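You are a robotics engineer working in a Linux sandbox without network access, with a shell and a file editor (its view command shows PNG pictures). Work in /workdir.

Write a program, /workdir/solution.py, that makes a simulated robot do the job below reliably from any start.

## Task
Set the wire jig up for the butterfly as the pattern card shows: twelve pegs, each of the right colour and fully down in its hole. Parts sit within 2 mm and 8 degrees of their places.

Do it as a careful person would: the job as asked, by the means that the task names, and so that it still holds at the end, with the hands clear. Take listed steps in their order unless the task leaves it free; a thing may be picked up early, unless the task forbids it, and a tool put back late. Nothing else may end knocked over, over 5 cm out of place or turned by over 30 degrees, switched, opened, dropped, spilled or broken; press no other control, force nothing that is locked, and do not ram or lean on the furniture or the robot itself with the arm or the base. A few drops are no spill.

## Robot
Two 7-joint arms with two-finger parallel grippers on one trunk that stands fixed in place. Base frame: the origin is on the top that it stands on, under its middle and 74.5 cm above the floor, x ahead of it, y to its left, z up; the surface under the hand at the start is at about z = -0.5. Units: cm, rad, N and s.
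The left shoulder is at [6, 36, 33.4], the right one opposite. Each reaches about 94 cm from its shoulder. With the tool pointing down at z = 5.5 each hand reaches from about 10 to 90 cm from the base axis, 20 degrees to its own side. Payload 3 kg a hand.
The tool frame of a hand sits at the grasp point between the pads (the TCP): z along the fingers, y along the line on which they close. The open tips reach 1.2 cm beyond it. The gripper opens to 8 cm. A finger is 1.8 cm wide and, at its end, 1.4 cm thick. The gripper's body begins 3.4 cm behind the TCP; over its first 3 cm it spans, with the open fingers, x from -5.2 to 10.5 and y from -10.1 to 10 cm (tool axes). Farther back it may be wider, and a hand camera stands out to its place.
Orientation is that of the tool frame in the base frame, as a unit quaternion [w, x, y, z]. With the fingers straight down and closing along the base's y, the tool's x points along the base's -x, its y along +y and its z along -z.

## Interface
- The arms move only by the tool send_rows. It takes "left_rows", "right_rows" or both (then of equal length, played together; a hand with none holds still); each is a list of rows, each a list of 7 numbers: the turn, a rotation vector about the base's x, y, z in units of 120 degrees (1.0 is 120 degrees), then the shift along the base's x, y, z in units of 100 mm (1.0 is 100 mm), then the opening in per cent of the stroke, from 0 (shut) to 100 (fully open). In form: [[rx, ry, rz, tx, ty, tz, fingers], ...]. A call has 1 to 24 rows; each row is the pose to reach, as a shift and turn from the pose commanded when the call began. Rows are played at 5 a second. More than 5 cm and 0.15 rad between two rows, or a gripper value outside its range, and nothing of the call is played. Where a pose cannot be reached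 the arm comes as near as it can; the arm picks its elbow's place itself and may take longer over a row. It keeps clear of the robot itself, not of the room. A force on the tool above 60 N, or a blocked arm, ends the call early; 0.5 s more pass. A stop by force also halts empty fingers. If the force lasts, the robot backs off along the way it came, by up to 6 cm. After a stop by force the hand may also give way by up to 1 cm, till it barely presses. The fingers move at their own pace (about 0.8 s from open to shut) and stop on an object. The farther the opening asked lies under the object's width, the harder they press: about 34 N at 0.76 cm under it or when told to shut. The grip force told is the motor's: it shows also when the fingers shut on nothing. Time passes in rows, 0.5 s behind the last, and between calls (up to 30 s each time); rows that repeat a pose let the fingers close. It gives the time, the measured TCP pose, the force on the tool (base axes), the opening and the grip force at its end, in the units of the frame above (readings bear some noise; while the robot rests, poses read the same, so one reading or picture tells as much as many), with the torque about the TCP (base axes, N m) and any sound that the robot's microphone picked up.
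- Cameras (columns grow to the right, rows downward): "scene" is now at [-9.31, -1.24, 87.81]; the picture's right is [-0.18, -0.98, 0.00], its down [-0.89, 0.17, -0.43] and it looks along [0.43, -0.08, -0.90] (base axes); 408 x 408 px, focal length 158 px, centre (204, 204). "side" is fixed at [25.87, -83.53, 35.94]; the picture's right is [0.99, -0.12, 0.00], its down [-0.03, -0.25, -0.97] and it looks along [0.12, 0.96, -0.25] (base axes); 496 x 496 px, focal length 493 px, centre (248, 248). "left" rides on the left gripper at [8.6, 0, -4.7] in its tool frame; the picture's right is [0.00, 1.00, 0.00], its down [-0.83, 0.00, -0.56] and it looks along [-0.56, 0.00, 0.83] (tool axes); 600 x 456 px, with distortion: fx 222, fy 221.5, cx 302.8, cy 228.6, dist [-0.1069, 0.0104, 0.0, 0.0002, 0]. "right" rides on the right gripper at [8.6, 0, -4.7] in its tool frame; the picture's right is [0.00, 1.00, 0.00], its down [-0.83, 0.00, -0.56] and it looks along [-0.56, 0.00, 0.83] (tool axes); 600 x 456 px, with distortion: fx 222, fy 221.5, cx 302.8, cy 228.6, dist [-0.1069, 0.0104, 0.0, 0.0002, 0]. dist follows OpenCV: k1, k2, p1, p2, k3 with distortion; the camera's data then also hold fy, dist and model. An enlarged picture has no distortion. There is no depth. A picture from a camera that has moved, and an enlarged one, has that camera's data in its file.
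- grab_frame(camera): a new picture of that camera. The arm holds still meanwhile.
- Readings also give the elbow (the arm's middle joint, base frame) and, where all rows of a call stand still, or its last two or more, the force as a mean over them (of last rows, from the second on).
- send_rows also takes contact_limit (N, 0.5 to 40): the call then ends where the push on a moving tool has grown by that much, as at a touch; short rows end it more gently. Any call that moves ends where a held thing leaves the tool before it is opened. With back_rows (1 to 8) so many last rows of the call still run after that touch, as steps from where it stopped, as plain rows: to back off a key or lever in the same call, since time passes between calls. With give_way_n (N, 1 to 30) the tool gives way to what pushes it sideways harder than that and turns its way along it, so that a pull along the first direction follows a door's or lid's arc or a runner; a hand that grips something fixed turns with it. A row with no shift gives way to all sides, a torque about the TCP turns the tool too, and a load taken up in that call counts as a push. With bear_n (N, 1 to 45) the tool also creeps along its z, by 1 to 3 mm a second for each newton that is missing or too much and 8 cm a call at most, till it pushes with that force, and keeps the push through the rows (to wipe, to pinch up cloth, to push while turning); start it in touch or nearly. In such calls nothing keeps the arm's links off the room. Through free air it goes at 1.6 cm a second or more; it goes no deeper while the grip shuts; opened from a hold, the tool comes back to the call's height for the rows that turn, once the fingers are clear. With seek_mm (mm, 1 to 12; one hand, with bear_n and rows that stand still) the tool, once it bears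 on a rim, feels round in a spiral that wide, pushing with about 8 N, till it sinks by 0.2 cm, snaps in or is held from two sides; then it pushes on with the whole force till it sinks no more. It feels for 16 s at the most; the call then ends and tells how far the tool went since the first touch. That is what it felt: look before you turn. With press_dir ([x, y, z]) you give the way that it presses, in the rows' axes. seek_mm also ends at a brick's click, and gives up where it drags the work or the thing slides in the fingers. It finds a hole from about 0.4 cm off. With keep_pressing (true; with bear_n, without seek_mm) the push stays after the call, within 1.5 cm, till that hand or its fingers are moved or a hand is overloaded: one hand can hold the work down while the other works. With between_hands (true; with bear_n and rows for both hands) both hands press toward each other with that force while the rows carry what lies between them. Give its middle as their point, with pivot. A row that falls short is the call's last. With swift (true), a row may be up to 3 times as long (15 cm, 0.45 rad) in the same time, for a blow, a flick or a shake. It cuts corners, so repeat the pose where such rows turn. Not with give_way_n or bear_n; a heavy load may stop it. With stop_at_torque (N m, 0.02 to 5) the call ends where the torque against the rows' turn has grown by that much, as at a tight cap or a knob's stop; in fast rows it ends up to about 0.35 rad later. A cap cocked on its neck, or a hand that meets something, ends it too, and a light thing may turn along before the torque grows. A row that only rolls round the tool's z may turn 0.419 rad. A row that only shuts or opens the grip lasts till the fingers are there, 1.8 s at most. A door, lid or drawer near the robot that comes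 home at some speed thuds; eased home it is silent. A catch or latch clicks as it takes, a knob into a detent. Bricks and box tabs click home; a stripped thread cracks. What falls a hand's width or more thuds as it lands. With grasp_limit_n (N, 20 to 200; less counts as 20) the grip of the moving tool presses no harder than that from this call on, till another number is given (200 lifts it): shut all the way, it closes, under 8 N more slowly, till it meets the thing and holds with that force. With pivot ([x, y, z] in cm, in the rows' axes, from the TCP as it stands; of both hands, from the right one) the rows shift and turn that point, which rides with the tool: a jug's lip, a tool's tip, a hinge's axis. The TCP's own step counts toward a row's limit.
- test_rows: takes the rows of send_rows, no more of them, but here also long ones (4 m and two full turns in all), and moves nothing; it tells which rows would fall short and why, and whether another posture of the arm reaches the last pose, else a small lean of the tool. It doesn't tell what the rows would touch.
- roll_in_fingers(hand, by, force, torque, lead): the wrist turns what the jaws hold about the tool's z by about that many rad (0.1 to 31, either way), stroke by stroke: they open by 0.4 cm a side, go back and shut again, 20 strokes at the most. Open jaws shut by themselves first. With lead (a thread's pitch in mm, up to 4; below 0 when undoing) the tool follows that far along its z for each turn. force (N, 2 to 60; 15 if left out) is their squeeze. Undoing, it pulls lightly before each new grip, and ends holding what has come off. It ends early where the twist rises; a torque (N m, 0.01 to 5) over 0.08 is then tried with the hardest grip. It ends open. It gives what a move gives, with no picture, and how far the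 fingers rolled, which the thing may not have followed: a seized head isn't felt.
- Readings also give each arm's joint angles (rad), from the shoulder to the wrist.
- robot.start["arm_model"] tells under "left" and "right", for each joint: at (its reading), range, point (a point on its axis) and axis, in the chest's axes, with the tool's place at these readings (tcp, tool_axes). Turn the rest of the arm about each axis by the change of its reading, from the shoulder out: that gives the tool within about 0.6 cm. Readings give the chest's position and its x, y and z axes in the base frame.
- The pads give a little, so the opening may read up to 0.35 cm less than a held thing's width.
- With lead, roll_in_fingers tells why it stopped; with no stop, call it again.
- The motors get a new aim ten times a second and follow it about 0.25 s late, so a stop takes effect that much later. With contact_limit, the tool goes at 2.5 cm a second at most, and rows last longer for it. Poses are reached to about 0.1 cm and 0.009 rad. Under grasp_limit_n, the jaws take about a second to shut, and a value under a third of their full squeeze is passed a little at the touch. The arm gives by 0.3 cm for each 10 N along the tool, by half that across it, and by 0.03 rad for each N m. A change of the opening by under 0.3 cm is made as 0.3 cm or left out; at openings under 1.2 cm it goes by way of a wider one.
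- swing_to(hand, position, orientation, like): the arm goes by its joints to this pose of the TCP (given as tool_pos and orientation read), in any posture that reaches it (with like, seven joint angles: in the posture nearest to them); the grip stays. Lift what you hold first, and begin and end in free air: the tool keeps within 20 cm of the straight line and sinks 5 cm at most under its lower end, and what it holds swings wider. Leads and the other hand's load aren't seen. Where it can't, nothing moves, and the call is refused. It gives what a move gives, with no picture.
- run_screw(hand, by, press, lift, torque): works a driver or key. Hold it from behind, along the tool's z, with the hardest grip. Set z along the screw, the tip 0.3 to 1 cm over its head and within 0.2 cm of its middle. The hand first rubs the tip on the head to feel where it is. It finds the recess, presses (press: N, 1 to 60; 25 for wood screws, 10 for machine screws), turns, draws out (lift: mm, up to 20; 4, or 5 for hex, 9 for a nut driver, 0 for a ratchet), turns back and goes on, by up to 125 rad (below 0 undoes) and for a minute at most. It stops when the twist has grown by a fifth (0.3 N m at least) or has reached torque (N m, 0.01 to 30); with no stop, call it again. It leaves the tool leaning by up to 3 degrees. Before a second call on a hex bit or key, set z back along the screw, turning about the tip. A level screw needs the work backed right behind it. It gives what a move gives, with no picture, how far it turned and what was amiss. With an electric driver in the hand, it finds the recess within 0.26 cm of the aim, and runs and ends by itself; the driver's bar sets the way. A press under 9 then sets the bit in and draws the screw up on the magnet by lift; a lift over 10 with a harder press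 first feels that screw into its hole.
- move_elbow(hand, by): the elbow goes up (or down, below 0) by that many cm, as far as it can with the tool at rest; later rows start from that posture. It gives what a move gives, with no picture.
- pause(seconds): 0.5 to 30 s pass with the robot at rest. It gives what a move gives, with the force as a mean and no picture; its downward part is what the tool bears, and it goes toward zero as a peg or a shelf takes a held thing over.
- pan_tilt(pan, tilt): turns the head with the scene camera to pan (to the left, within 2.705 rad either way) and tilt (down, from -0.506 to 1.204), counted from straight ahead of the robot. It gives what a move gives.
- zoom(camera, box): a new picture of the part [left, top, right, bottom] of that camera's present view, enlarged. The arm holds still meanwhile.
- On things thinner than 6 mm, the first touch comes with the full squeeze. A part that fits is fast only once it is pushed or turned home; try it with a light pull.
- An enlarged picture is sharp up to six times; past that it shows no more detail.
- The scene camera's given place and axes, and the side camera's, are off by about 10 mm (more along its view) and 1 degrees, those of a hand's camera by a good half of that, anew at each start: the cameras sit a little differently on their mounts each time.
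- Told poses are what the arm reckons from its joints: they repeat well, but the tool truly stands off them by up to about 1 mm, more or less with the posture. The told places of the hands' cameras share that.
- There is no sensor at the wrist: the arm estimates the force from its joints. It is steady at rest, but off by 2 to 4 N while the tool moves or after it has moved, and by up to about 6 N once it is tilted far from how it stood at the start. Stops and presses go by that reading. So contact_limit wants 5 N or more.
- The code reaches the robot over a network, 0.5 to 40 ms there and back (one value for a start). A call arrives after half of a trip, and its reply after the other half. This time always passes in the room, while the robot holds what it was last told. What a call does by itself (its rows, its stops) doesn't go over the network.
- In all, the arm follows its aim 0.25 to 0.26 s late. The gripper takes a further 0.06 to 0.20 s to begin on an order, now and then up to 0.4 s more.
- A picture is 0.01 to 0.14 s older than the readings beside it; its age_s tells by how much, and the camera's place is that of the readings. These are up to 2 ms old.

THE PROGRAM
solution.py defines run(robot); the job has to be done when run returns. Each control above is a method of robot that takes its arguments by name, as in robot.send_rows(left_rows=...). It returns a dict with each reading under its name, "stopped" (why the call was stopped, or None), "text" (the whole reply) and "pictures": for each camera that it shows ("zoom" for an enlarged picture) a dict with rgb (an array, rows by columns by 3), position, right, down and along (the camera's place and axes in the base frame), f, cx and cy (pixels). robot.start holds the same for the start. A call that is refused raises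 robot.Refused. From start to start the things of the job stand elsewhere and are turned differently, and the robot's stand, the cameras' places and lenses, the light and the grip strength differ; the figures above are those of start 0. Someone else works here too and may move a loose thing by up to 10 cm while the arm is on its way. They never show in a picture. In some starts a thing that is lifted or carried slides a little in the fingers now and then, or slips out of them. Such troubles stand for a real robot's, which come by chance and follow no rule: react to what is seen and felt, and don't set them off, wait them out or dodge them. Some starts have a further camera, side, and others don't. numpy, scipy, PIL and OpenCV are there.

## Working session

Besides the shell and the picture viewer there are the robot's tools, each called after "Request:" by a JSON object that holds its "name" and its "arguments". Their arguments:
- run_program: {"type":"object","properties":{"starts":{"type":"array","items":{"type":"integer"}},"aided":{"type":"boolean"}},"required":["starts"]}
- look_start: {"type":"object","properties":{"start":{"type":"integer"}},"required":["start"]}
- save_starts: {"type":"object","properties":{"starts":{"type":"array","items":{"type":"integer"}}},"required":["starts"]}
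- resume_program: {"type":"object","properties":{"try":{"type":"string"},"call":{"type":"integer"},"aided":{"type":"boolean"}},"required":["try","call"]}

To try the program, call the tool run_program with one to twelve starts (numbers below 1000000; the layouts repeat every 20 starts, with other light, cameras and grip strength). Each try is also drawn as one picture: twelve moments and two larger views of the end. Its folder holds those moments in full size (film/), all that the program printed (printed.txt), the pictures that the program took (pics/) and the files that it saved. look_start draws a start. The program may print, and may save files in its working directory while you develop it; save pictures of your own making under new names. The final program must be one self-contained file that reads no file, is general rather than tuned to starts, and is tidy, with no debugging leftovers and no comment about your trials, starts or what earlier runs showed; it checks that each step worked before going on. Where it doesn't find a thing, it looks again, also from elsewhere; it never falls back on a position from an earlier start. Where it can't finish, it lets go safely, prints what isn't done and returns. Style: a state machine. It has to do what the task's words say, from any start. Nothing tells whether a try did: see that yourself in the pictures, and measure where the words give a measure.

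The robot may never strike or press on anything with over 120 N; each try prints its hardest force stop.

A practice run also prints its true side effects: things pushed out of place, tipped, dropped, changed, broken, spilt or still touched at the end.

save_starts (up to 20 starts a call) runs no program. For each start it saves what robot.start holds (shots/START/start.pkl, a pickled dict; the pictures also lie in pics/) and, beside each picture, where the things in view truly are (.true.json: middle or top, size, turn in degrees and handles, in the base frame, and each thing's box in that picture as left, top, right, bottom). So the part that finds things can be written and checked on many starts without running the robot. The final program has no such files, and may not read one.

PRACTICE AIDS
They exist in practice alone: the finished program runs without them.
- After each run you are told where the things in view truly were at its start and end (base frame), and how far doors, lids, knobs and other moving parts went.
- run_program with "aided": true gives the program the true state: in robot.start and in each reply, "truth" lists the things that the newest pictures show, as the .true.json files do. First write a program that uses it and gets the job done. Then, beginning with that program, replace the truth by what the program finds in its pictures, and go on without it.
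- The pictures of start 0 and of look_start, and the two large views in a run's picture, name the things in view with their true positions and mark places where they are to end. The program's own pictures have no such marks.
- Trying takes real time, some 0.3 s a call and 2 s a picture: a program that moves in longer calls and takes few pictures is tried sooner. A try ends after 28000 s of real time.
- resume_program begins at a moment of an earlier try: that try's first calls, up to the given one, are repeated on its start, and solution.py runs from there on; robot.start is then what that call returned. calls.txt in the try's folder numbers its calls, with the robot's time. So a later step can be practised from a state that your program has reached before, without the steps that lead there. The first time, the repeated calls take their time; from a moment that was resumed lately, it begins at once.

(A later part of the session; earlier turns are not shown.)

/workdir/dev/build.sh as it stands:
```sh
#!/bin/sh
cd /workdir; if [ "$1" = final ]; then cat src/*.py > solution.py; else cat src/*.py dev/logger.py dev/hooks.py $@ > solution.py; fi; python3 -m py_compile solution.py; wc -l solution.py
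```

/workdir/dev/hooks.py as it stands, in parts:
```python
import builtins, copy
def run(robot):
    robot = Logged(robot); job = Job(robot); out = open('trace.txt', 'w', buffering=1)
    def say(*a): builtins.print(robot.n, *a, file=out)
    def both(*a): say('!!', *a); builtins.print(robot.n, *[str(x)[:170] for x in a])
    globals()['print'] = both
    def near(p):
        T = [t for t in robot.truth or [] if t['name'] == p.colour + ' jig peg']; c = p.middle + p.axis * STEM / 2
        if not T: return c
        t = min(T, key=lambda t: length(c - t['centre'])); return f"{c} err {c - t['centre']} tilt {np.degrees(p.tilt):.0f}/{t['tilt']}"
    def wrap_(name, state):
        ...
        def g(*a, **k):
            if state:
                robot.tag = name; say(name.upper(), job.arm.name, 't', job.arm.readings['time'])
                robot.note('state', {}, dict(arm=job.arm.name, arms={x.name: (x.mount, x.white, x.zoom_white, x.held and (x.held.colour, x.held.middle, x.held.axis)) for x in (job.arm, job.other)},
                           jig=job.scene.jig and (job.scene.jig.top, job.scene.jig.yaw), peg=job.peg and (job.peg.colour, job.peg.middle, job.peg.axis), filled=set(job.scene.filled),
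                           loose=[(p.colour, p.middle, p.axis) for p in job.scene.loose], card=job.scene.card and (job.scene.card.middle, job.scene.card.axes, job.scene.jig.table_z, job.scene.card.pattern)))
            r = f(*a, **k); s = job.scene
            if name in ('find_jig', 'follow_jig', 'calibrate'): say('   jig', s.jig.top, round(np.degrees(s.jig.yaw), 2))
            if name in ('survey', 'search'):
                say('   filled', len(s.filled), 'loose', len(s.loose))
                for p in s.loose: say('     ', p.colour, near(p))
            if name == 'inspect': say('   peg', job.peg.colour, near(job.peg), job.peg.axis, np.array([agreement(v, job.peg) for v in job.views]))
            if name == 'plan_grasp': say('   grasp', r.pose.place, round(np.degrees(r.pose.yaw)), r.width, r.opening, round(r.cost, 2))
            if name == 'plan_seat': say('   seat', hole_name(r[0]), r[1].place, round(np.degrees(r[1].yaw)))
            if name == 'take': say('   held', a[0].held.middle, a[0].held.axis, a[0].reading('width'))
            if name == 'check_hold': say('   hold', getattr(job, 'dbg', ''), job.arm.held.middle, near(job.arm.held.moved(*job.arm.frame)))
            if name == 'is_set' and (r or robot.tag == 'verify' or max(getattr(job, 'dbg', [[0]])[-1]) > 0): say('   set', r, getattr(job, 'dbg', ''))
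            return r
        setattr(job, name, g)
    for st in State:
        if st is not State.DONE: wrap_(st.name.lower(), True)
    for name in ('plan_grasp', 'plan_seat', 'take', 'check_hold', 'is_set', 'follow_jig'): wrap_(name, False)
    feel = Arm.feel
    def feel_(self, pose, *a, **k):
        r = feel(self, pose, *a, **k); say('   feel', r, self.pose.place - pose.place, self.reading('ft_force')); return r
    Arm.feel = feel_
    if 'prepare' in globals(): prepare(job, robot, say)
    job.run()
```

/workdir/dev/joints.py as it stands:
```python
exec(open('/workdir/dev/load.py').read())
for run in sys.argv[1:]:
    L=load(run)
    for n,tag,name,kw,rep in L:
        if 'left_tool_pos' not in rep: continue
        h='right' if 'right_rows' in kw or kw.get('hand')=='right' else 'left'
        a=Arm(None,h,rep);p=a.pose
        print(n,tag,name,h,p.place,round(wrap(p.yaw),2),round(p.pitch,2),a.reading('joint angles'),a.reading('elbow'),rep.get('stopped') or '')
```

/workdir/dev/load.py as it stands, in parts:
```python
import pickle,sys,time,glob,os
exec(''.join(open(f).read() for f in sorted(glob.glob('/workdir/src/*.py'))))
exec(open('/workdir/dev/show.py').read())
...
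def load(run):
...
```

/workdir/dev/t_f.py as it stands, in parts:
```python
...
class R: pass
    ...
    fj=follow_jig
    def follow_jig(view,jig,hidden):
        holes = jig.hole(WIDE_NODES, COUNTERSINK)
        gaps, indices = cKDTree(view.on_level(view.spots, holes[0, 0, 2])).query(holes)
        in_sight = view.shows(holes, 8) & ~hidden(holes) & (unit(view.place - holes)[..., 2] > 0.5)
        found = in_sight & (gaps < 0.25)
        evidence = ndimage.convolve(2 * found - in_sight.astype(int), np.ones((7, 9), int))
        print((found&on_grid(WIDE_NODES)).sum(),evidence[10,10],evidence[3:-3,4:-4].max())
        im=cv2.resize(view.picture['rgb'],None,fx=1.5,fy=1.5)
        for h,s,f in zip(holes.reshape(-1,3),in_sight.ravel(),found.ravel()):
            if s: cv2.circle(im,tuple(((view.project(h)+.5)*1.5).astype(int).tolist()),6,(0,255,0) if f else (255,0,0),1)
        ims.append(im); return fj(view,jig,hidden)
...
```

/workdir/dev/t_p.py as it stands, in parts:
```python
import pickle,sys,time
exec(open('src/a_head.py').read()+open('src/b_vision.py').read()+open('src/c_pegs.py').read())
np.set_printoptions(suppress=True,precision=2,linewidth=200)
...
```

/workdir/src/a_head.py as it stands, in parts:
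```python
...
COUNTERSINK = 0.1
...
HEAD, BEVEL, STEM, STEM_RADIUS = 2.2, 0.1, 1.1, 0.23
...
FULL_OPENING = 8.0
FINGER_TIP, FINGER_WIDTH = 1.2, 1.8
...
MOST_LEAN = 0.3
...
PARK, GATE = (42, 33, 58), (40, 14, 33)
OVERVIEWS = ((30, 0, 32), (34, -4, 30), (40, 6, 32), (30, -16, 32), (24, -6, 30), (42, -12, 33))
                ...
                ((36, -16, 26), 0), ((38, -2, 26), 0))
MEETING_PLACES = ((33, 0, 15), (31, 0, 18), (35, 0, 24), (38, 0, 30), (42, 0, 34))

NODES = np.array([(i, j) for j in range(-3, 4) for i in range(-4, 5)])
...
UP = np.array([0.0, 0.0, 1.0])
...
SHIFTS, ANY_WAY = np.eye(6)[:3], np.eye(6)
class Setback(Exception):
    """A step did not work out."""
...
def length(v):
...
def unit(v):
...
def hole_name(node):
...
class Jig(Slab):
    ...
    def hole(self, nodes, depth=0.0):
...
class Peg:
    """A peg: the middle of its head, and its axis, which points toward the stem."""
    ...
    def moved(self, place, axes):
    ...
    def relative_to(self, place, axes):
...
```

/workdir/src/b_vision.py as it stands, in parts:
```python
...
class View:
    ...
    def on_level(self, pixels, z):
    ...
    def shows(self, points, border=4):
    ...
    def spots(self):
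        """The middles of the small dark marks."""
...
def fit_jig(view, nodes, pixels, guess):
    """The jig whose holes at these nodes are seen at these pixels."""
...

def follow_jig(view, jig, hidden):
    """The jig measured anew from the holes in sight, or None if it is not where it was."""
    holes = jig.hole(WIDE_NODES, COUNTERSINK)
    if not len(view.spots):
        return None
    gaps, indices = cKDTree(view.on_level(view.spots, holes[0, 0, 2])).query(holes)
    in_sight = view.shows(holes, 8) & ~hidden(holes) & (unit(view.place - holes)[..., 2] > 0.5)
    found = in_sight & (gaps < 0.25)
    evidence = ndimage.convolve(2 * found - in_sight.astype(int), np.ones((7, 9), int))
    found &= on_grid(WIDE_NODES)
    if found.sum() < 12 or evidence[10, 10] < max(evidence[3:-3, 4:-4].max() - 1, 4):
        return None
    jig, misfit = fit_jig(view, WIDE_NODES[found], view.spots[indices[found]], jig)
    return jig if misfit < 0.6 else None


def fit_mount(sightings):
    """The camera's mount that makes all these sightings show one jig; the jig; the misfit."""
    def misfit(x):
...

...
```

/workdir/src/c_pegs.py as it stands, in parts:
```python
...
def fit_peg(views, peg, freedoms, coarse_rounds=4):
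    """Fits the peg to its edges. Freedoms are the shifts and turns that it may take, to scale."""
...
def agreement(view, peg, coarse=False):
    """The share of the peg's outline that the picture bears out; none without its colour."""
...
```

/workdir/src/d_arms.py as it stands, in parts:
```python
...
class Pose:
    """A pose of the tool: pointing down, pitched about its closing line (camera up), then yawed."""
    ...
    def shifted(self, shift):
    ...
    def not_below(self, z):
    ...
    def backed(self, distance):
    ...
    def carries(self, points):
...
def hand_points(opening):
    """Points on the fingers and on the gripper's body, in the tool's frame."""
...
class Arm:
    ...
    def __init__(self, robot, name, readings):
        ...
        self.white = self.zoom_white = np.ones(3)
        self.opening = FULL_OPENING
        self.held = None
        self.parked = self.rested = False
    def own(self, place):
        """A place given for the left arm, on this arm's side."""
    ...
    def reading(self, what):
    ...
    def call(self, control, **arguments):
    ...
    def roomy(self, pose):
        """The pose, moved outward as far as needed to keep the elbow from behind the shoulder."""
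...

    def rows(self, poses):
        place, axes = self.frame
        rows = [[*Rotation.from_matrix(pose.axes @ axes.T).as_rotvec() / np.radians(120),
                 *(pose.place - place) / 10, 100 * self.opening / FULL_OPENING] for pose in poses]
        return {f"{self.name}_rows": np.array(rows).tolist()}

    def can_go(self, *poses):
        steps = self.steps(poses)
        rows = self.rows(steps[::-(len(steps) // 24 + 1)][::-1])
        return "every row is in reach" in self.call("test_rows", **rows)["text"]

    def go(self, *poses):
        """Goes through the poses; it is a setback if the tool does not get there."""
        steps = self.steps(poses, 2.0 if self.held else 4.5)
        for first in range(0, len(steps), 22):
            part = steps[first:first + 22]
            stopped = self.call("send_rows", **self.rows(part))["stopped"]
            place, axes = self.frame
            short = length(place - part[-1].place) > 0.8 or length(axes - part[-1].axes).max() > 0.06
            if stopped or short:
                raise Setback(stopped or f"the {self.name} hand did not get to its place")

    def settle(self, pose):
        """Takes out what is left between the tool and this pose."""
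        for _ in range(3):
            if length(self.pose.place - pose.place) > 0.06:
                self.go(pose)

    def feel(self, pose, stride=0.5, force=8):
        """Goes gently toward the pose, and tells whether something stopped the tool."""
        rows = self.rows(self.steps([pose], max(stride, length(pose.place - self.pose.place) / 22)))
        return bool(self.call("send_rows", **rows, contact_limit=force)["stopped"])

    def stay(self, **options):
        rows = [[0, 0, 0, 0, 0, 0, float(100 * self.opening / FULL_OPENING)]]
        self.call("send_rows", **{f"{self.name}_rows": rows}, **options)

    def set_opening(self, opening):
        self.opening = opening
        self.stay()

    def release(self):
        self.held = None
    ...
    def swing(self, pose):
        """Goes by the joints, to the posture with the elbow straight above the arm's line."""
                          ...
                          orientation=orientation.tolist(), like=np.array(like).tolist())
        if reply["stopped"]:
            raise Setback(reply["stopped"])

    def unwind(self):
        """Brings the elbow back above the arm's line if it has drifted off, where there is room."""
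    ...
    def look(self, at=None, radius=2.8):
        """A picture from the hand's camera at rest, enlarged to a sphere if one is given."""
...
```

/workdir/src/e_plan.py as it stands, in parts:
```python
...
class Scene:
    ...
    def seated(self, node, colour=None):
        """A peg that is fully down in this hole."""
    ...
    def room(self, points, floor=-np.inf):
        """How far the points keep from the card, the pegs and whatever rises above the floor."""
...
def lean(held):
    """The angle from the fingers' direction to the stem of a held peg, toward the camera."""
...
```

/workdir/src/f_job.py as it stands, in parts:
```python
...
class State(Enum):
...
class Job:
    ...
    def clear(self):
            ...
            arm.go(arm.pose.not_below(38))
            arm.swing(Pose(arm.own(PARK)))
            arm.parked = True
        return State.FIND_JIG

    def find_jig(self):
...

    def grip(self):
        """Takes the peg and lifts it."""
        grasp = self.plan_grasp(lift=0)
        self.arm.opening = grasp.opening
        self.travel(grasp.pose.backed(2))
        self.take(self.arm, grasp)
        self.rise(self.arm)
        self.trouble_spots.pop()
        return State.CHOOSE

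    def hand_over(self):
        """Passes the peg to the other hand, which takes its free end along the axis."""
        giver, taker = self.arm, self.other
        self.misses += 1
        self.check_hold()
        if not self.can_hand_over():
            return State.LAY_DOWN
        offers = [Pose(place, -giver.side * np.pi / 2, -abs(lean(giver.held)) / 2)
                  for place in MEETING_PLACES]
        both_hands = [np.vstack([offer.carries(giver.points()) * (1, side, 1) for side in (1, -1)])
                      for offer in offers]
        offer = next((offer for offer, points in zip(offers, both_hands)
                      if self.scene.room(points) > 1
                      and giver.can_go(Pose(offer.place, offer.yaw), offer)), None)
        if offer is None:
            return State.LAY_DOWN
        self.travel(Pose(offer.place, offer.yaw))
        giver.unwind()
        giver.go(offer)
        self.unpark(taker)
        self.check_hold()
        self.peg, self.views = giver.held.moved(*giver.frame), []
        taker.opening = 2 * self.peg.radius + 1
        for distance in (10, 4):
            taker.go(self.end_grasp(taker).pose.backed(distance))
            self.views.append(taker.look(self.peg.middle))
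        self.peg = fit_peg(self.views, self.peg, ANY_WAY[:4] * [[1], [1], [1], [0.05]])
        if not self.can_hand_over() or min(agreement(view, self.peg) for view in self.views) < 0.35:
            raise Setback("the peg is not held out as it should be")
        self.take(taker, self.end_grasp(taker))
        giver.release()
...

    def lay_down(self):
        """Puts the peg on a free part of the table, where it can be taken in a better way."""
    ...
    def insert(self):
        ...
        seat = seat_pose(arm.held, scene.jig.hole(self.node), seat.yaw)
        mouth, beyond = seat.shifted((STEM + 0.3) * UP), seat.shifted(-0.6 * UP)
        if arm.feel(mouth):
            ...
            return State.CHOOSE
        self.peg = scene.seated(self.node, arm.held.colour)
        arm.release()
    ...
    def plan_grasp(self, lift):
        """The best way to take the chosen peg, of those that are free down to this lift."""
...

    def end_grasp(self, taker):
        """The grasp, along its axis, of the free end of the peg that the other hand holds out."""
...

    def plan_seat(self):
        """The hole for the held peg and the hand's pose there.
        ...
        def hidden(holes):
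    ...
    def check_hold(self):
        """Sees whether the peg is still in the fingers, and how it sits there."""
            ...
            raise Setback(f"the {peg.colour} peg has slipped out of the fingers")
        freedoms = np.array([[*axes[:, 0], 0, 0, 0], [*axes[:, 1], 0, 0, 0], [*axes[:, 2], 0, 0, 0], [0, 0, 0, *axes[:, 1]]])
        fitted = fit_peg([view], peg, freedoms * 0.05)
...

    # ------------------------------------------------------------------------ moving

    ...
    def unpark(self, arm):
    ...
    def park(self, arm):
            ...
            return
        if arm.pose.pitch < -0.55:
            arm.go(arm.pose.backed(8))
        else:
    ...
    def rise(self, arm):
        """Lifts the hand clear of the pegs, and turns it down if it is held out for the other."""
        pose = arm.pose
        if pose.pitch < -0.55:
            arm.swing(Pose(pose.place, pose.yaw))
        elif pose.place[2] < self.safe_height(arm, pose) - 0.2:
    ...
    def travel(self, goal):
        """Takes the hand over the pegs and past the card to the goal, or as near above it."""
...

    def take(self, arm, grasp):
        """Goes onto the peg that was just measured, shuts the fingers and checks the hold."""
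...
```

```bash
cd /workdir && cat > dev/elbow.py <<'E'
import pickle,sys,numpy as np
np.set_printoptions(suppress=True,precision=2,linewidth=200)
for run in sys.argv[1:]:
    best={}
    with open(run+'/log.pkl','rb') as f:
        while True:
            try: n,tag,name,kw,rep=pickle.load(f)
            except EOFError: break
            if 'left_elbow' in rep and n>0:
                for h,s in (('left',1),('right',-1)):
                    best[h]=max(best.get(h,(0,)),(s*rep[h+'_elbow'][1],n,tag,np.round(rep[h+'_tool_pos']).tolist()))
    print(run.split('/')[-1],best)
E
python3 dev/elbow.py runs/010*; python3 dev/joints.py runs/010_start0 | grep "rows left\|swing_to left" | grep -v test_rows | cut -c1-150| head -60
```

```text
010_start0 {'left': (38.8, 5, 'find_jig', [40.0, 14.0, 33.0]), 'right': (38.81, 38, 'calibrate', [40.0, -14.0, 33.0])}
010_start16 {'left': (54.41, 308, 'recover', [31.0, 10.0, 29.0]), 'right': (38.88, 38, 'calibrate', [40.0, -14.0, 33.0])}
3 clear send_rows left [56.   14.6  38.06] 0.0 -0.0 [ 0.31 -0.04  0.09  2.    0.    1.19  0.4 ] [12.19 33.21 65.3 ] 
4 clear swing_to left [41.98 33.05 57.99] -0.0 -0.01 [ 0.08 -0.55  0.    1.97  0.    1.72  0.08] [-3.49 36.81 64.71] 
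5 find_jig swing_to left [40.   13.99 33.  ] 0.0 0.0 [ 0.55 -0.43  0.03  2.52  0.01  1.05  0.57] [ 1.01 38.8  65.6 ] 
7 find_jig send_rows left [30.08  0.09 32.04] 0.0 0.0 [ 0.68 -0.35  0.28  2.46  0.11  1.02  0.89] [ 1.99 36.3  65.79] 
13 read_card send_rows left [39.9  -0.05 33.97] -0.0 -0.25 [ 0.56 -0.26  0.29  2.37 -0.14  0.85  0.93] [ 4.51 34.1  65.99] 
17 calibrate send_rows left [27.36 -2.12 26.06] 0.0 0.0 [ 0.69 -0.25  0.37  2.52  0.11  0.86  0.98] [ 3.89 33.91 65.9 ] 
21 calibrate send_rows left [27.42 -2.11 15.11] 0.91 -0.0 [ 0.58  0.01  0.48  2.61 -0.01  0.53  1.98] [10.29 28.59 64.91] 
25 calibrate send_rows left [30.31 -7.1  11.02] -0.0 0.0 [ 0.57  0.28  0.45  2.41 -0.25  0.49  1.23] [17.29 24.39 61.8 ] 
29 calibrate send_rows left [27.29 -2.16 15.14] -0.91 0.0 [ 0.41  0.01  0.64  2.61 -0.01  0.52  0.16] [10.3  28.69 64.9 ] 
33 calibrate send_rows left [29.38 -4.08 15.09] -1.0 0.5 [ 0.46  0.36  0.59  2.13 -0.17  1.22  0.18] [19.6 24.1 60.6] 
36 calibrate send_rows left [34.03 -4.06 30.03] -0.0 -0.0 [ 0.35 -0.17  0.59  2.32  0.12  0.97  0.87] [ 5.79 31.19 65.71] 
37 calibrate swing_to left [42.04 33.04 58.06] 0.0 -0.0 [ 0.09 -0.55  0.    1.96 -0.    1.72  0.08] [-3.31 36.79 64.69] 
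402 choose swing_to left [40.07 14.01 33.02] 0.0 0.0 [ 0.55 -0.43  0.03  2.52  0.01  1.06  0.57] [ 1.   38.79 65.61] 
405 inspect send_rows left [ 18.84 -21.8   18.59] 0.0 0.0 [ 0.91  0.35  0.46  2.05 -0.21  0.79  1.5 ] [14.   19.7  60.59] 
406 inspect swing_to left [ 18.93 -21.82  18.64] 0.0 0.0 [ 1.36  0.32 -0.01  2.05  0.01  0.78  1.35] [ 9.7  18.71 60.92] 
410 inspect send_rows left [ 18.89 -21.81   8.55] 0.0 0.0 [1.35 0.51 0.   2.06 0.01 0.57 1.35] [10.89 14.02 57.01] 
415 grip send_rows left [ 18.77 -21.62   6.06] -0.01 -0.01 [ 1.36  0.56 -0.01  2.05 -0.01  0.53  1.35] [11.  12.8 55.8] 
416 grip send_rows left [ 18.89 -21.65   3.71] 0.0 0.0 [1.35 0.62 0.   2.04 0.   0.5  1.35] [11.5  11.59 54.4 ] 
419 grip send_rows left [ 18.92 -21.71   3.59] -0.01 0.0 [1.35 0.62 0.   2.04 0.   0.48 1.34] [11.61 11.59 54.41] 
420 grip send_rows left [ 18.81 -21.57   3.74] 0.0 -0.01 [ 1.36  0.61 -0.01  2.05 -0.    0.48  1.36] [11.29 11.71 54.51] 
421 grip send_rows left [ 18.9  -21.67   3.55] 0.0 0.0 [1.35 0.62 0.   2.03 0.   0.5  1.35] [11.51 11.49 54.3 ] 
422 grip send_rows left [ 18.9  -21.68   3.56] 0.0 0.0 [1.35 0.62 0.   2.03 0.   0.5  1.35] [11.51 11.49 54.3 ] 
423 grip send_rows left [ 18.91 -21.67   7.68] 0.0 0.0 [1.35 0.53 0.   2.05 0.   0.56 1.35] [11.   13.5  56.61] 
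426 insert send_rows left [32.64 -5.51  7.74] -0.01 0.01 [ 1.03  0.33 -0.03  2.42  0.04  0.4   0.96] [15.43 20.62 60.59] 
430 insert send_rows left [32.52 -5.59  5.3 ] -0.0 -0.06 [ 1.12  0.4  -0.1   2.42 -0.05  0.29  1.07] [15.39 18.6  59.41] 
431 insert send_rows left [32.36 -5.47  5.31] -0.0 -0.06 [ 1.13  0.39 -0.11  2.43 -0.06  0.3   1.08] [15.19 18.61 59.51] 
432 insert send_rows left [32.34 -5.48  5.4 ] -0.0 -0.06 [ 1.12  0.39 -0.1   2.43 -0.05  0.29  1.07] [15.29 18.81 59.5 ] 
433 insert send_rows left [32.42 -5.59  5.31] -0.0 -0.06 [ 1.12  0.39 -0.1   2.43 -0.05  0.29  1.07] [15.41 18.6  59.4 ] 
434 insert send_rows left [32.54 -5.59  4.73] 0.01 -0.06 [ 1.11  0.41 -0.1   2.41 -0.04  0.3   1.07] [15.61 18.19 59.1 ] stopped in row 5 (left hand):
435 insert send_rows left [32.46 -5.54  7.97] -0.0 -0.06 [ 1.12  0.32 -0.11  2.44 -0.06  0.35  1.07] [14.51 20.41 60.79] 
438 insert send_rows left [32.34 -5.53  7.86] -0.0 -0.06 [ 1.12  0.32 -0.11  2.44 -0.06  0.35  1.07] [14.51 20.41 60.79] 
442 insert send_rows left [32.41 -5.59  5.42] -0.0 -0.05 [ 1.11  0.39 -0.09  2.42 -0.04  0.3   1.06] [15.52 18.81 59.49] 
443 insert send_rows left [32.41 -5.56  5.29] 0.0 -0.06 [ 1.13  0.39 -0.11  2.42 -0.06  0.3   1.08] [15.29 18.58 59.4 ] 
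444 insert send_rows left [32.5  -5.56  4.74] 0.0 -0.07 [ 1.12  0.41 -0.1   2.42 -0.05  0.27  1.08] [15.47 18.29 59.11] stopped in row 5 (left hand): 
445 insert send_rows left [32.67 -5.56  3.78] 0.0 -0.05 [ 1.1   0.44 -0.09  2.4  -0.04  0.3   1.06] [16.12 17.7  58.5 ] stopped in row 1 (left hand): 
446 insert send_rows left [32.67 -5.56  3.77] 0.0 -0.05 [ 1.1   0.44 -0.09  2.4  -0.04  0.3   1.06] [16.12 17.7  58.5 ] 
447 verify send_rows left [32.65 -5.51  8.81] 0.0 -0.05 [ 1.09  0.3  -0.08  2.44 -0.03  0.38  1.04] [14.61 21.11 61.22] 
452 inspect send_rows left [ 20.   -17.12  18.6 ] -0.0 0.0 [ 1.27  0.21  0.04  2.21 -0.01  0.72  1.32] [ 9.99 21.99 62.63] 
456 inspect send_rows left [ 20.   -17.06   8.59] -0.0 -0.0 [ 1.26  0.42  0.05  2.22 -0.04  0.5   1.33] [11.8  16.53 59.01] 
461 grip send_rows left [ 19.92 -17.01   6.26] 0.01 -0.0 [ 1.27  0.47  0.04  2.21 -0.04  0.46  1.35] [12.1  15.1  57.79] 
462 grip send_rows left [ 20.02 -16.96   3.5 ] -0.0 -0.0 [ 1.27  0.54  0.04  2.2  -0.05  0.4   1.34] [12.62 13.72 56.29] 
465 grip send_rows left [ 19.92 -16.95   3.67] -0.0 -0.0 [ 1.27  0.53  0.04  2.2  -0.05  0.4   1.35] [12.61 13.79 56.39] 
466 grip send_rows left [ 20.02 -16.94   3.54] -0.0 -0.0 [ 1.27  0.54  0.04  2.19 -0.05  0.41  1.35] [12.6  13.59 56.31] 
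467 grip send_rows left [ 19.93 -17.08   3.65] -0.0 -0.0 [ 1.27  0.54  0.04  2.2  -0.05  0.41  1.35] [12.62 13.7  56.31] 
468 grip send_rows left [ 19.94 -17.08   3.66] -0.0 -0.0 [ 1.27  0.54  0.04  2.2  -0.05  0.41  1.35] [12.62 13.7  56.31] 
469 grip send_rows left [ 19.92 -17.     7.87] -0.0 -0.0 [ 1.26  0.43  0.05  2.22 -0.04  0.48  1.34] [11.9  16.11 58.61] 
472 insert send_rows left [ 25.49 -10.03   7.95] 0.0 0.01 [ 1.13  0.34  0.04  2.39 -0.02  0.42  1.18] [13.48 19.39 60.51] 
476 insert send_rows left [ 25.2  -10.01   5.37] -0.0 -0.04 [ 1.19  0.4  -0.02  2.39 -0.09  0.33  1.26] [13.5  17.5  59.31] 
477 insert send_rows left [ 25.27 -10.09   4.8 ] -0.0 -0.04 [ 1.19  0.42 -0.02  2.39 -0.09  0.32  1.26] [13.7  17.08 58.89] stopped in row 5 (left han
478 insert send_rows left [25.2  -9.97  7.96] -0.0 -0.04 [ 1.19  0.33 -0.01  2.41 -0.08  0.39  1.25] [12.9  19.3  60.58] 
481 insert send_rows left [ 25.23 -10.02   7.97] -0.0 -0.03 [ 1.18  0.33 -0.    2.4  -0.07  0.4   1.24] [13.   19.32 60.59] 
485 insert send_rows left [ 25.24 -10.03   5.35] 0.01 -0.04 [ 1.19  0.4  -0.02  2.39 -0.09  0.33  1.26] [13.5  17.51 59.22] 
486 insert send_rows left [ 25.31 -10.06   4.81] 0.0 -0.03 [ 1.19  0.42 -0.01  2.38 -0.08  0.33  1.25] [13.79 17.09 58.89] stopped in row 5 (left hand
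487 insert send_rows left [25.4  -9.98  3.87] 0.0 -0.04 [ 1.18  0.45 -0.01  2.38 -0.08  0.3   1.25] [14.11 16.6  58.39] stopped in row 1 (left hand): 
488 insert send_rows left [25.4  -9.97  3.85] 0.0 -0.04 [ 1.18  0.45 -0.01  2.38 -0.08  0.3   1.25] [14.11 16.6  58.39] 
489 verify send_rows left [25.33 -9.96  8.83] 0.0 -0.04 [ 1.18  0.31 -0.    2.41 -0.07  0.41  1.24] [12.71 19.92 60.98] 
494 inspect send_rows left [ 23.55 -22.94  18.59] 0.0 -0.0 [ 1.22  0.38  0.06  1.96 -0.04  0.81  1.31] [12.09 17.71 59.82] 
498 inspect send_rows left [ 23.61 -22.95   8.59] 0.0 -0.0 [ 1.23  0.56  0.06  1.96 -0.06  0.62  1.32] [13.59 13.5  55.78] 
503 grip send_rows left [ 23.6  -22.72   6.22] -0.18 0.01 [ 1.18  0.61  0.09  1.96 -0.09  0.57  1.15] [14.6  12.81 54.7 ] 
504 grip send_rows left [ 23.51 -22.74   3.54] -0.17 -0.0 [ 1.2   0.67  0.07  1.94 -0.1   0.54  1.18] [14.82 11.5  53.08] 
```

```bash
cd /workdir && cat > /tmp/e.py <<'E'
exec(open('/workdir/dev/load.py').read())
L=load('runs/010_start0'); cmd={}; out=[]
for n,tag,name,kw,rep in L:
    if name=='swing_to': h=kw['hand']; cmd[h]=np.array(kw['position']); d=np.ones(3)*9
    elif name=='send_rows':
        h='left' if 'left_rows' in kw else 'right'
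        if h not in cmd: continue
        d=np.array(kw[h+'_rows'][-1][3:6])*10; cmd[h]=cmd[h]+d
    else: continue
    m=np.array(rep[h+'_tool_pos'])
    if rep['stopped']: cmd[h]=m
    if 400<n<475: print(n,tag,name,d,'e',m-cmd[h],'stop' if rep['stopped'] else '','lim' if 'contact_limit' in kw else '')
    if n in (420,445): print(rep['text'][:600])
E
python3 /tmp/e.py
```

```text
401 choose swing_to [9. 9. 9.] e [ 0.04 -0.04 -0.06]  
402 choose swing_to [9. 9. 9.] e [0.07 0.01 0.02]  
405 inspect send_rows [-21.18 -35.77 -14.44] e [ 0.02 -0.03  0.03]  
406 inspect swing_to [9. 9. 9.] e [ 0.09 -0.02  0.05]  
410 inspect send_rows [ -0.04   0.05 -10.05] e [ 0.09 -0.06  0.01]  
415 grip send_rows [-0.03  0.13 -2.46] e [-0.01  0.   -0.03]  
416 grip send_rows [ 0.08 -0.02 -2.4 ] e [ 0.03 -0.01  0.02]  lim
419 grip send_rows [-0.02 -0.01 -0.07] e [ 0.08 -0.06 -0.03]  
420 grip send_rows [-0.05  0.06  0.05] e [0.01 0.02 0.07]  
time: 330.3
left_tool_pos: [18.81, -21.57, 3.74]
left_orientation: [0.003, -0.002, 1.0, -0.003]
left_ft_force: [0.1, -1.1, 0.6]
left_wrist_torque: [0.35, -0.07, 0.09]
left_width: 2.16
left_grip_force: 0.0
left_joint angles: [1.358, 0.611, -0.005, 2.047, -0.002, 0.476, 1.358]
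left_elbow: [11.29, 11.71, 54.51]
right_tool_pos: [42.06, -33.03, 57.94]
right_orientation: [-0.001, 0.0, 1.0, 0.0]
right_ft_force: [-1.1, 0.0, -0.6]
right_wrist_torque: [-0.03, -0.44, 0.09]
right_width: 2.0
right_grip_force: 0.0
right_joint angles: [0.08, -0.545, 0.0, 1.963, 0.002, 1.724, 0.08]
right_elbow: [-3.29, -36.69
421 grip send_rows [ 0.06 -0.08 -0.1 ] e [ 0.04 -0.01 -0.01]  
422 grip send_rows [0 0 0] e [ 0.04 -0.02 -0.  ]  
423 grip send_rows [0.   0.   4.12] e [ 0.05 -0.01  0.  ]  
426 insert send_rows [13.82 16.13 -0.  ] e [-0.04  0.03  0.06]  
430 insert send_rows [-0.24  0.   -2.39] e [ 0.08 -0.06  0.01]  lim
431 insert send_rows [-0.12  0.06  0.04] e [ 0.04 -0.   -0.02]  
432 insert send_rows [ 0.04 -0.06  0.03] e [-0.02  0.04  0.04]  
433 insert send_rows [ 0.06 -0.05 -0.06] e [-0.   -0.02  0.01]  
434 insert send_rows [-0.02  0.06 -1.97] e [0. 0. 0.] stop lim
435 insert send_rows [0.   0.   3.21] e [-0.08  0.05  0.03]  
438 insert send_rows [-0.06  0.01 -0.03] e [-0.14  0.05 -0.06]  
442 insert send_rows [ 0.04 -0.01 -2.53] e [-0.11 -0.01  0.03]  lim
443 insert send_rows [-0.02  0.05 -0.08] e [-0.1  -0.03 -0.02]  
444 insert send_rows [-0.02  0.02 -1.95] e [0. 0. 0.] stop lim
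445 insert send_rows [0 0 0] e [0. 0. 0.] stop 
time: 353.4
left_tool_pos: [32.67, -5.56, 3.78]
left_orientation: [0.023, 0.0, 1.0, 0.009]
left_ft_force: [1.1, -0.5, 1.6]
left_mean force: [0.94, 0.49, 8.45]
left_wrist_torque: [0.26, 0.19, 0.16]
left_width: 1.1
left_grip_force: 34.0
left_joint angles: [1.098, 0.44, -0.086, 2.395, -0.037, 0.298, 1.056]
left_elbow: [16.12, 17.7, 58.5]
right_tool_pos: [42.06, -33.03, 57.94]
right_orientation: [-0.001, 0.0, 1.0, 0.0]
right_ft_force: [-1.2, -0.1, -0.6]
right_mean force: [-1.17, -0.08, -0.52]
right_wrist_torque: [-0.03, -0.44, 0.1]
right_width: 2.0
right_grip_force: 0.0
right_joint angles: [0.08, 
446 insert send_rows [0 0 0] e [ 0.    0.   -0.01]  
447 verify send_rows [0. 0. 5.] e [-0.02  0.05  0.03]  
452 inspect send_rows [-12.66 -11.51   9.79] e [-0.01 -0.05  0.03]  
456 inspect send_rows [ -0.05   0.04 -10.  ] e [ 0.04 -0.03  0.02]  
461 grip send_rows [-0.01  0.06 -2.38] e [-0.03 -0.05  0.06]  
462 grip send_rows [ 0.06  0.03 -2.69] e [ 0.01 -0.03 -0.01]  lim
465 grip send_rows [-0.06 -0.02  0.1 ] e [-0.03  0.    0.06]  
466 grip send_rows [ 0.04 -0.03 -0.04] e [ 0.04  0.04 -0.03]  
467 grip send_rows [-0.06 -0.04  0.09] e [ 0.01 -0.05 -0.02]  
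468 grip send_rows [0 0 0] e [ 0.02 -0.05 -0.01]  
469 grip send_rows [0.   0.   4.22] e [ 0.    0.03 -0.02]  
472 insert send_rows [5.57 7.01 0.01] e [ 0.01 -0.02  0.05]  
```

```bash
cd /workdir && cat > /tmp/p.py <<'E'
import re
def sub(f,a,b,c=1):
    s=open(f).read(); assert a in s,(f,a); open(f,'w').write(s.replace(a,b,c))
def between(f,a,b,new):
    s=open(f).read(); i=s.index(a); j=s.index(b,i+1); open(f,'w').write(s[:i]+new+s[j:])
A,B,C,D,E,F=['/workdir/src/'+x+'.py' for x in ('a_head','b_vision','c_pegs','d_arms','e_plan','f_job')]
E
cp /tmp/p.py dev/ed.py; cat > /tmp/q.py <<'EE'
exec(open('/workdir/dev/ed.py').read())
sub(A,"MEETING_PLACES = ((33, 0, 15), (31, 0, 18), (35, 0, 24), (38, 0, 30), (42, 0, 34))",
"MEETING_PLACES, MEETING_YAW = ((31, -3, 18), (30, -3, 20), (29, -3, 23)), -2.0")
between(B,"def follow_jig(","def fit_mount",'''def follow_jig(view, jig, hidden):
    """The jig measured anew from the holes in sight, or None if it is not where it was."""
    holes = jig.hole(NODES, COUNTERSINK)
    gaps, indices = cKDTree(view.on_level(view.spots, holes[0, 2])).query(holes)
    in_sight = view.shows(holes, 8) & ~hidden(holes) & (unit(view.place - holes)[:, 2] > 0.5)
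    found = in_sight & (gaps < 0.25)
    if found.sum() < max(0.85 * in_sight.sum(), 8):
        return None
    jig, misfit = fit_jig(view, NODES[found], view.spots[indices[found]], jig)
    return jig if misfit < 0.6 else None


''')
between(D,"    def rows(self","    def set_opening",'''    def rows(self, poses):
        place, axes = self.frame
        rows = [[*Rotation.from_matrix(pose.axes @ axes.T).as_rotvec() / np.radians(120),
                 *(pose.place - place - self.slack) / 10, 100 * self.opening / FULL_OPENING]
                for pose in poses]
        return {f"{self.name}_rows": np.array(rows).tolist()}

    def play(self, poses, **options):
        """Sends the poses as rows, and gives the reason if they were stopped.

        Rows count from the commanded place; the slack is how far that lies from the measured one.
        """
        stopped = self.call("send_rows", **self.rows(poses), **options)["stopped"]
        gap = poses[-1].place - self.pose.place
        self.slack = gap * (0 if stopped or length(gap) > 0.3 else 0.6)
        return stopped

    def can_go(self, *poses):
        steps = self.steps(poses)
        rows = self.rows(steps[::-(len(steps) // 24 + 1)][::-1])
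        return "every row is in reach" in self.call("test_rows", **rows)["text"]

    def go(self, *poses):
        """Goes through the poses; it is a setback if the tool does not get there."""
        steps = self.steps(poses, 2.0 if self.held else 4.5)
        for first in range(0, len(steps), 22):
            part = steps[first:first + 22]
            stopped = self.play(part)
            place, axes = self.frame
            if stopped:
                raise Setback(stopped)
            if length(place - part[-1].place) > 0.8 or length(axes - part[-1].axes).max() > 0.06:
                raise Setback(f"the {self.name} hand did not get to its place")

    def feel(self, pose, stride=0.5, force=8):
        """Goes gently toward the pose, and tells whether something stopped the tool."""
        stride = max(stride, length(pose.place - self.pose.place) / 22)
        return bool(self.play(self.steps([pose], stride), contact_limit=force))

    def stay(self, **options):
        rows = [[0, 0, 0, 0, 0, 0, float(100 * self.opening / FULL_OPENING)]]
        self.call("send_rows", **{f"{self.name}_rows": rows}, **options)

''')
sub(D,"        self.opening = FULL_OPENING\n","        self.opening, self.slack = FULL_OPENING, np.zeros(3)\n")
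sub(D,'''        if reply["stopped"]:
            raise Setback(reply["stopped"])

    def unwind''','''        self.slack = np.zeros(3)
        if reply["stopped"]:
            raise Setback(reply["stopped"])

    def unwind''')
sub(D,'''    def release(self):''','''    def shut_on(self, peg, width):
        """Shuts the fingers on the peg, and notes how it sits between them."""
        self.set_opening(0)
        if abs(self.reading("width") + 0.1 - width) > 0.3:
            raise Setback(f"the fingers did not close on the {peg.colour} peg")
        self.held = peg.relative_to(*self.frame)
        if abs(self.held.axis[1]) < 0.5:
            self.held = Peg(peg.colour, self.held.middle * (1, 0, 1), self.held.axis * (1, 0, 1))

    def release(self):''')
open(E,'a').write('''def offer_pose(held, meeting, distance):
    """The pose that holds the peg's crown this far before the level fingers of the other hand.

    It is None if too little of the crown stands out from the fingers that hold it.
    """
    apart = FINGER_TIP + FINGER_WIDTH / 2 + 0.3
    x, _, z = held.crown + 0.5 * held.axis
    pose = Pose(meeting.backed(-distance).place, meeting.yaw + np.pi)
    if abs(lean(held) - np.pi / 2) < MOST_LEAN and x < -1.3:
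        return pose.shifted(-pose.axes @ (-apart, 0, z))
    if abs(lean(held)) > np.pi - MOST_LEAN and z > 1.6:
        return pose.shifted(-pose.axes @ (x - 0.4, 0, apart))
    return None


''')
between(F,"    def grip(self)","    def lay_down",'''    def grip(self):
        """Goes onto the peg, sees that it is still there, takes it and lifts it."""
        arm, peg = self.arm, self.peg
        grasp = self.plan_grasp(lift=0)
        arm.opening = grasp.opening
        self.travel(grasp.pose.backed(2))
        if arm.feel(grasp.pose):
            raise Setback(f"the fingers met something on the way to the {peg.colour} peg")
        if peg.tilt < MOST_LEAN:
            view = arm.look(peg.middle)
            peg = fit_peg([*self.views, view], peg, SHIFTS, 0)
            if agreement(view, peg) < 0.25:
                raise Setback(f"the {peg.colour} peg is not between the fingers")
        arm.shut_on(peg, grasp.width)
        self.check_hold()
        self.rise(arm)
        self.trouble_spots.pop()
        return State.CHOOSE

    def hand_over(self):
        """Passes the peg to the other hand, which is held level to take it by its crown."""
        giver, taker = self.arm, self.other
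        self.misses += 1
        meeting = self.plan_meeting()
        waiting = meeting and offer_pose(giver.held, meeting, 6)
        if not waiting:
            return State.LAY_DOWN
        self.travel(waiting)
        giver.unwind()
        self.unpark(taker)
        taker.opening = 2 * giver.held.radius + 1.2
        taker.go(Pose(taker.pose.place, meeting.yaw), meeting)
        try:
            self.pass_peg(meeting)
        finally:
            self.other.release()
            giver.go(waiting)
        self.park(self.other)
        return State.CHOOSE

''')
between(F,"        mouth, beyond = seat","        self.peg = scene.seated(self.node",'''        if arm.feel(seat.shifted((STEM + 0.4) * UP)):
            raise Setback(f"something is in the way above hole {hole_name(self.node)}")
        touched = arm.feel(seat.shifted(-0.6 * UP), stride=0.2)
        if touched and arm.pose.place[2] - seat.place[2] > 0.2:
            arm.stay(bear_n=6 + 4 * self.misses, seek_mm=4, press_dir=[0, 0, -1])
        if not touched or arm.reading("width") < 0.8:
            raise Setback(f"the peg did not come to rest in hole {hole_name(self.node)}")
        if arm.pose.place[2] - seat.place[2] > 0.3:
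            self.rise(arm)
            return State.CHOOSE
''')
between(F,"    def end_grasp","    def plan_seat",'''    def plan_meeting(self):
        """The pose in which the other hand can wait for a peg, or None."""
        poses = [Pose(self.other.own(place), self.other.side * MEETING_YAW, -np.pi / 2)
                 for place in MEETING_PLACES]
        return next((pose for pose in poses if self.scene.room(pose.carries(hand_points(4))) > 0),
                    None)

''')
between(F,"        freedoms = np.array([[*axes[:, 0]","    # ------------------------------------------------------------------------ moving",'''        fitted = fit_peg([view], peg, SHIFTS[2:])
        self.dbg = np.array([agreement(view, peg), agreement(view, fitted), (fitted.middle - peg.middle)[2]])
        if length(fitted.middle - peg.middle) > 0.1:
            arm.held = fitted.relative_to(place, axes)

''')
between(F,"        if arm.pose.pitch < -0.55:\n            arm.go(arm.pose.backed(8))","        arm.swing(Pose(arm.own(PARK)))\n        arm.parked = True\n\n    def safe",'''        if self.arm.parked or self.other.parked:
            self.rise(arm)
            arm.go(arm.roomy(arm.pose.not_below(16)), Pose(arm.own(OVERVIEWS[1])))
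        else:
            arm.go(Pose(arm.own(GATE), arm.pose.yaw))
''')
sub(F,'''        if pose.pitch < -0.55:
            arm.swing(Pose(pose.place, pose.yaw))''','''        if pose.pitch < -0.55:
            arm.go(Pose(pose.place, pose.yaw))''')
between(F,"    def take(self","def run(robot)",'''    def pass_peg(self, meeting):
        """Feeds the peg in between the waiting fingers, whose arm then becomes the working one."""
        giver, taker = self.arm, self.other
        taker.look(giver.held.moved(*giver.frame).middle)
        for distance in (2, 0):
            self.check_hold()
            offer = offer_pose(giver.held, meeting, distance)
            if not offer or giver.feel(offer):
                raise Setback("the peg did not get between the fingers of the other hand")
            taker.look(giver.held.moved(*giver.frame).middle)
        taker.shut_on(giver.held.moved(*giver.frame), 2 * giver.held.radius)
        self.arm, self.other, self.misses = taker, giver, 0


''')
H='/workdir/dev/hooks.py'
sub(H,"'plan_seat', 'take', ","'plan_seat', ")
sub(H,"""            if name == 'take': say('   held', a[0].held.middle, a[0].held.axis, a[0].reading('width'))\n""","")
EE
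python3 /tmp/q.py && dev/build.sh
```

```text
1463 solution.py
```

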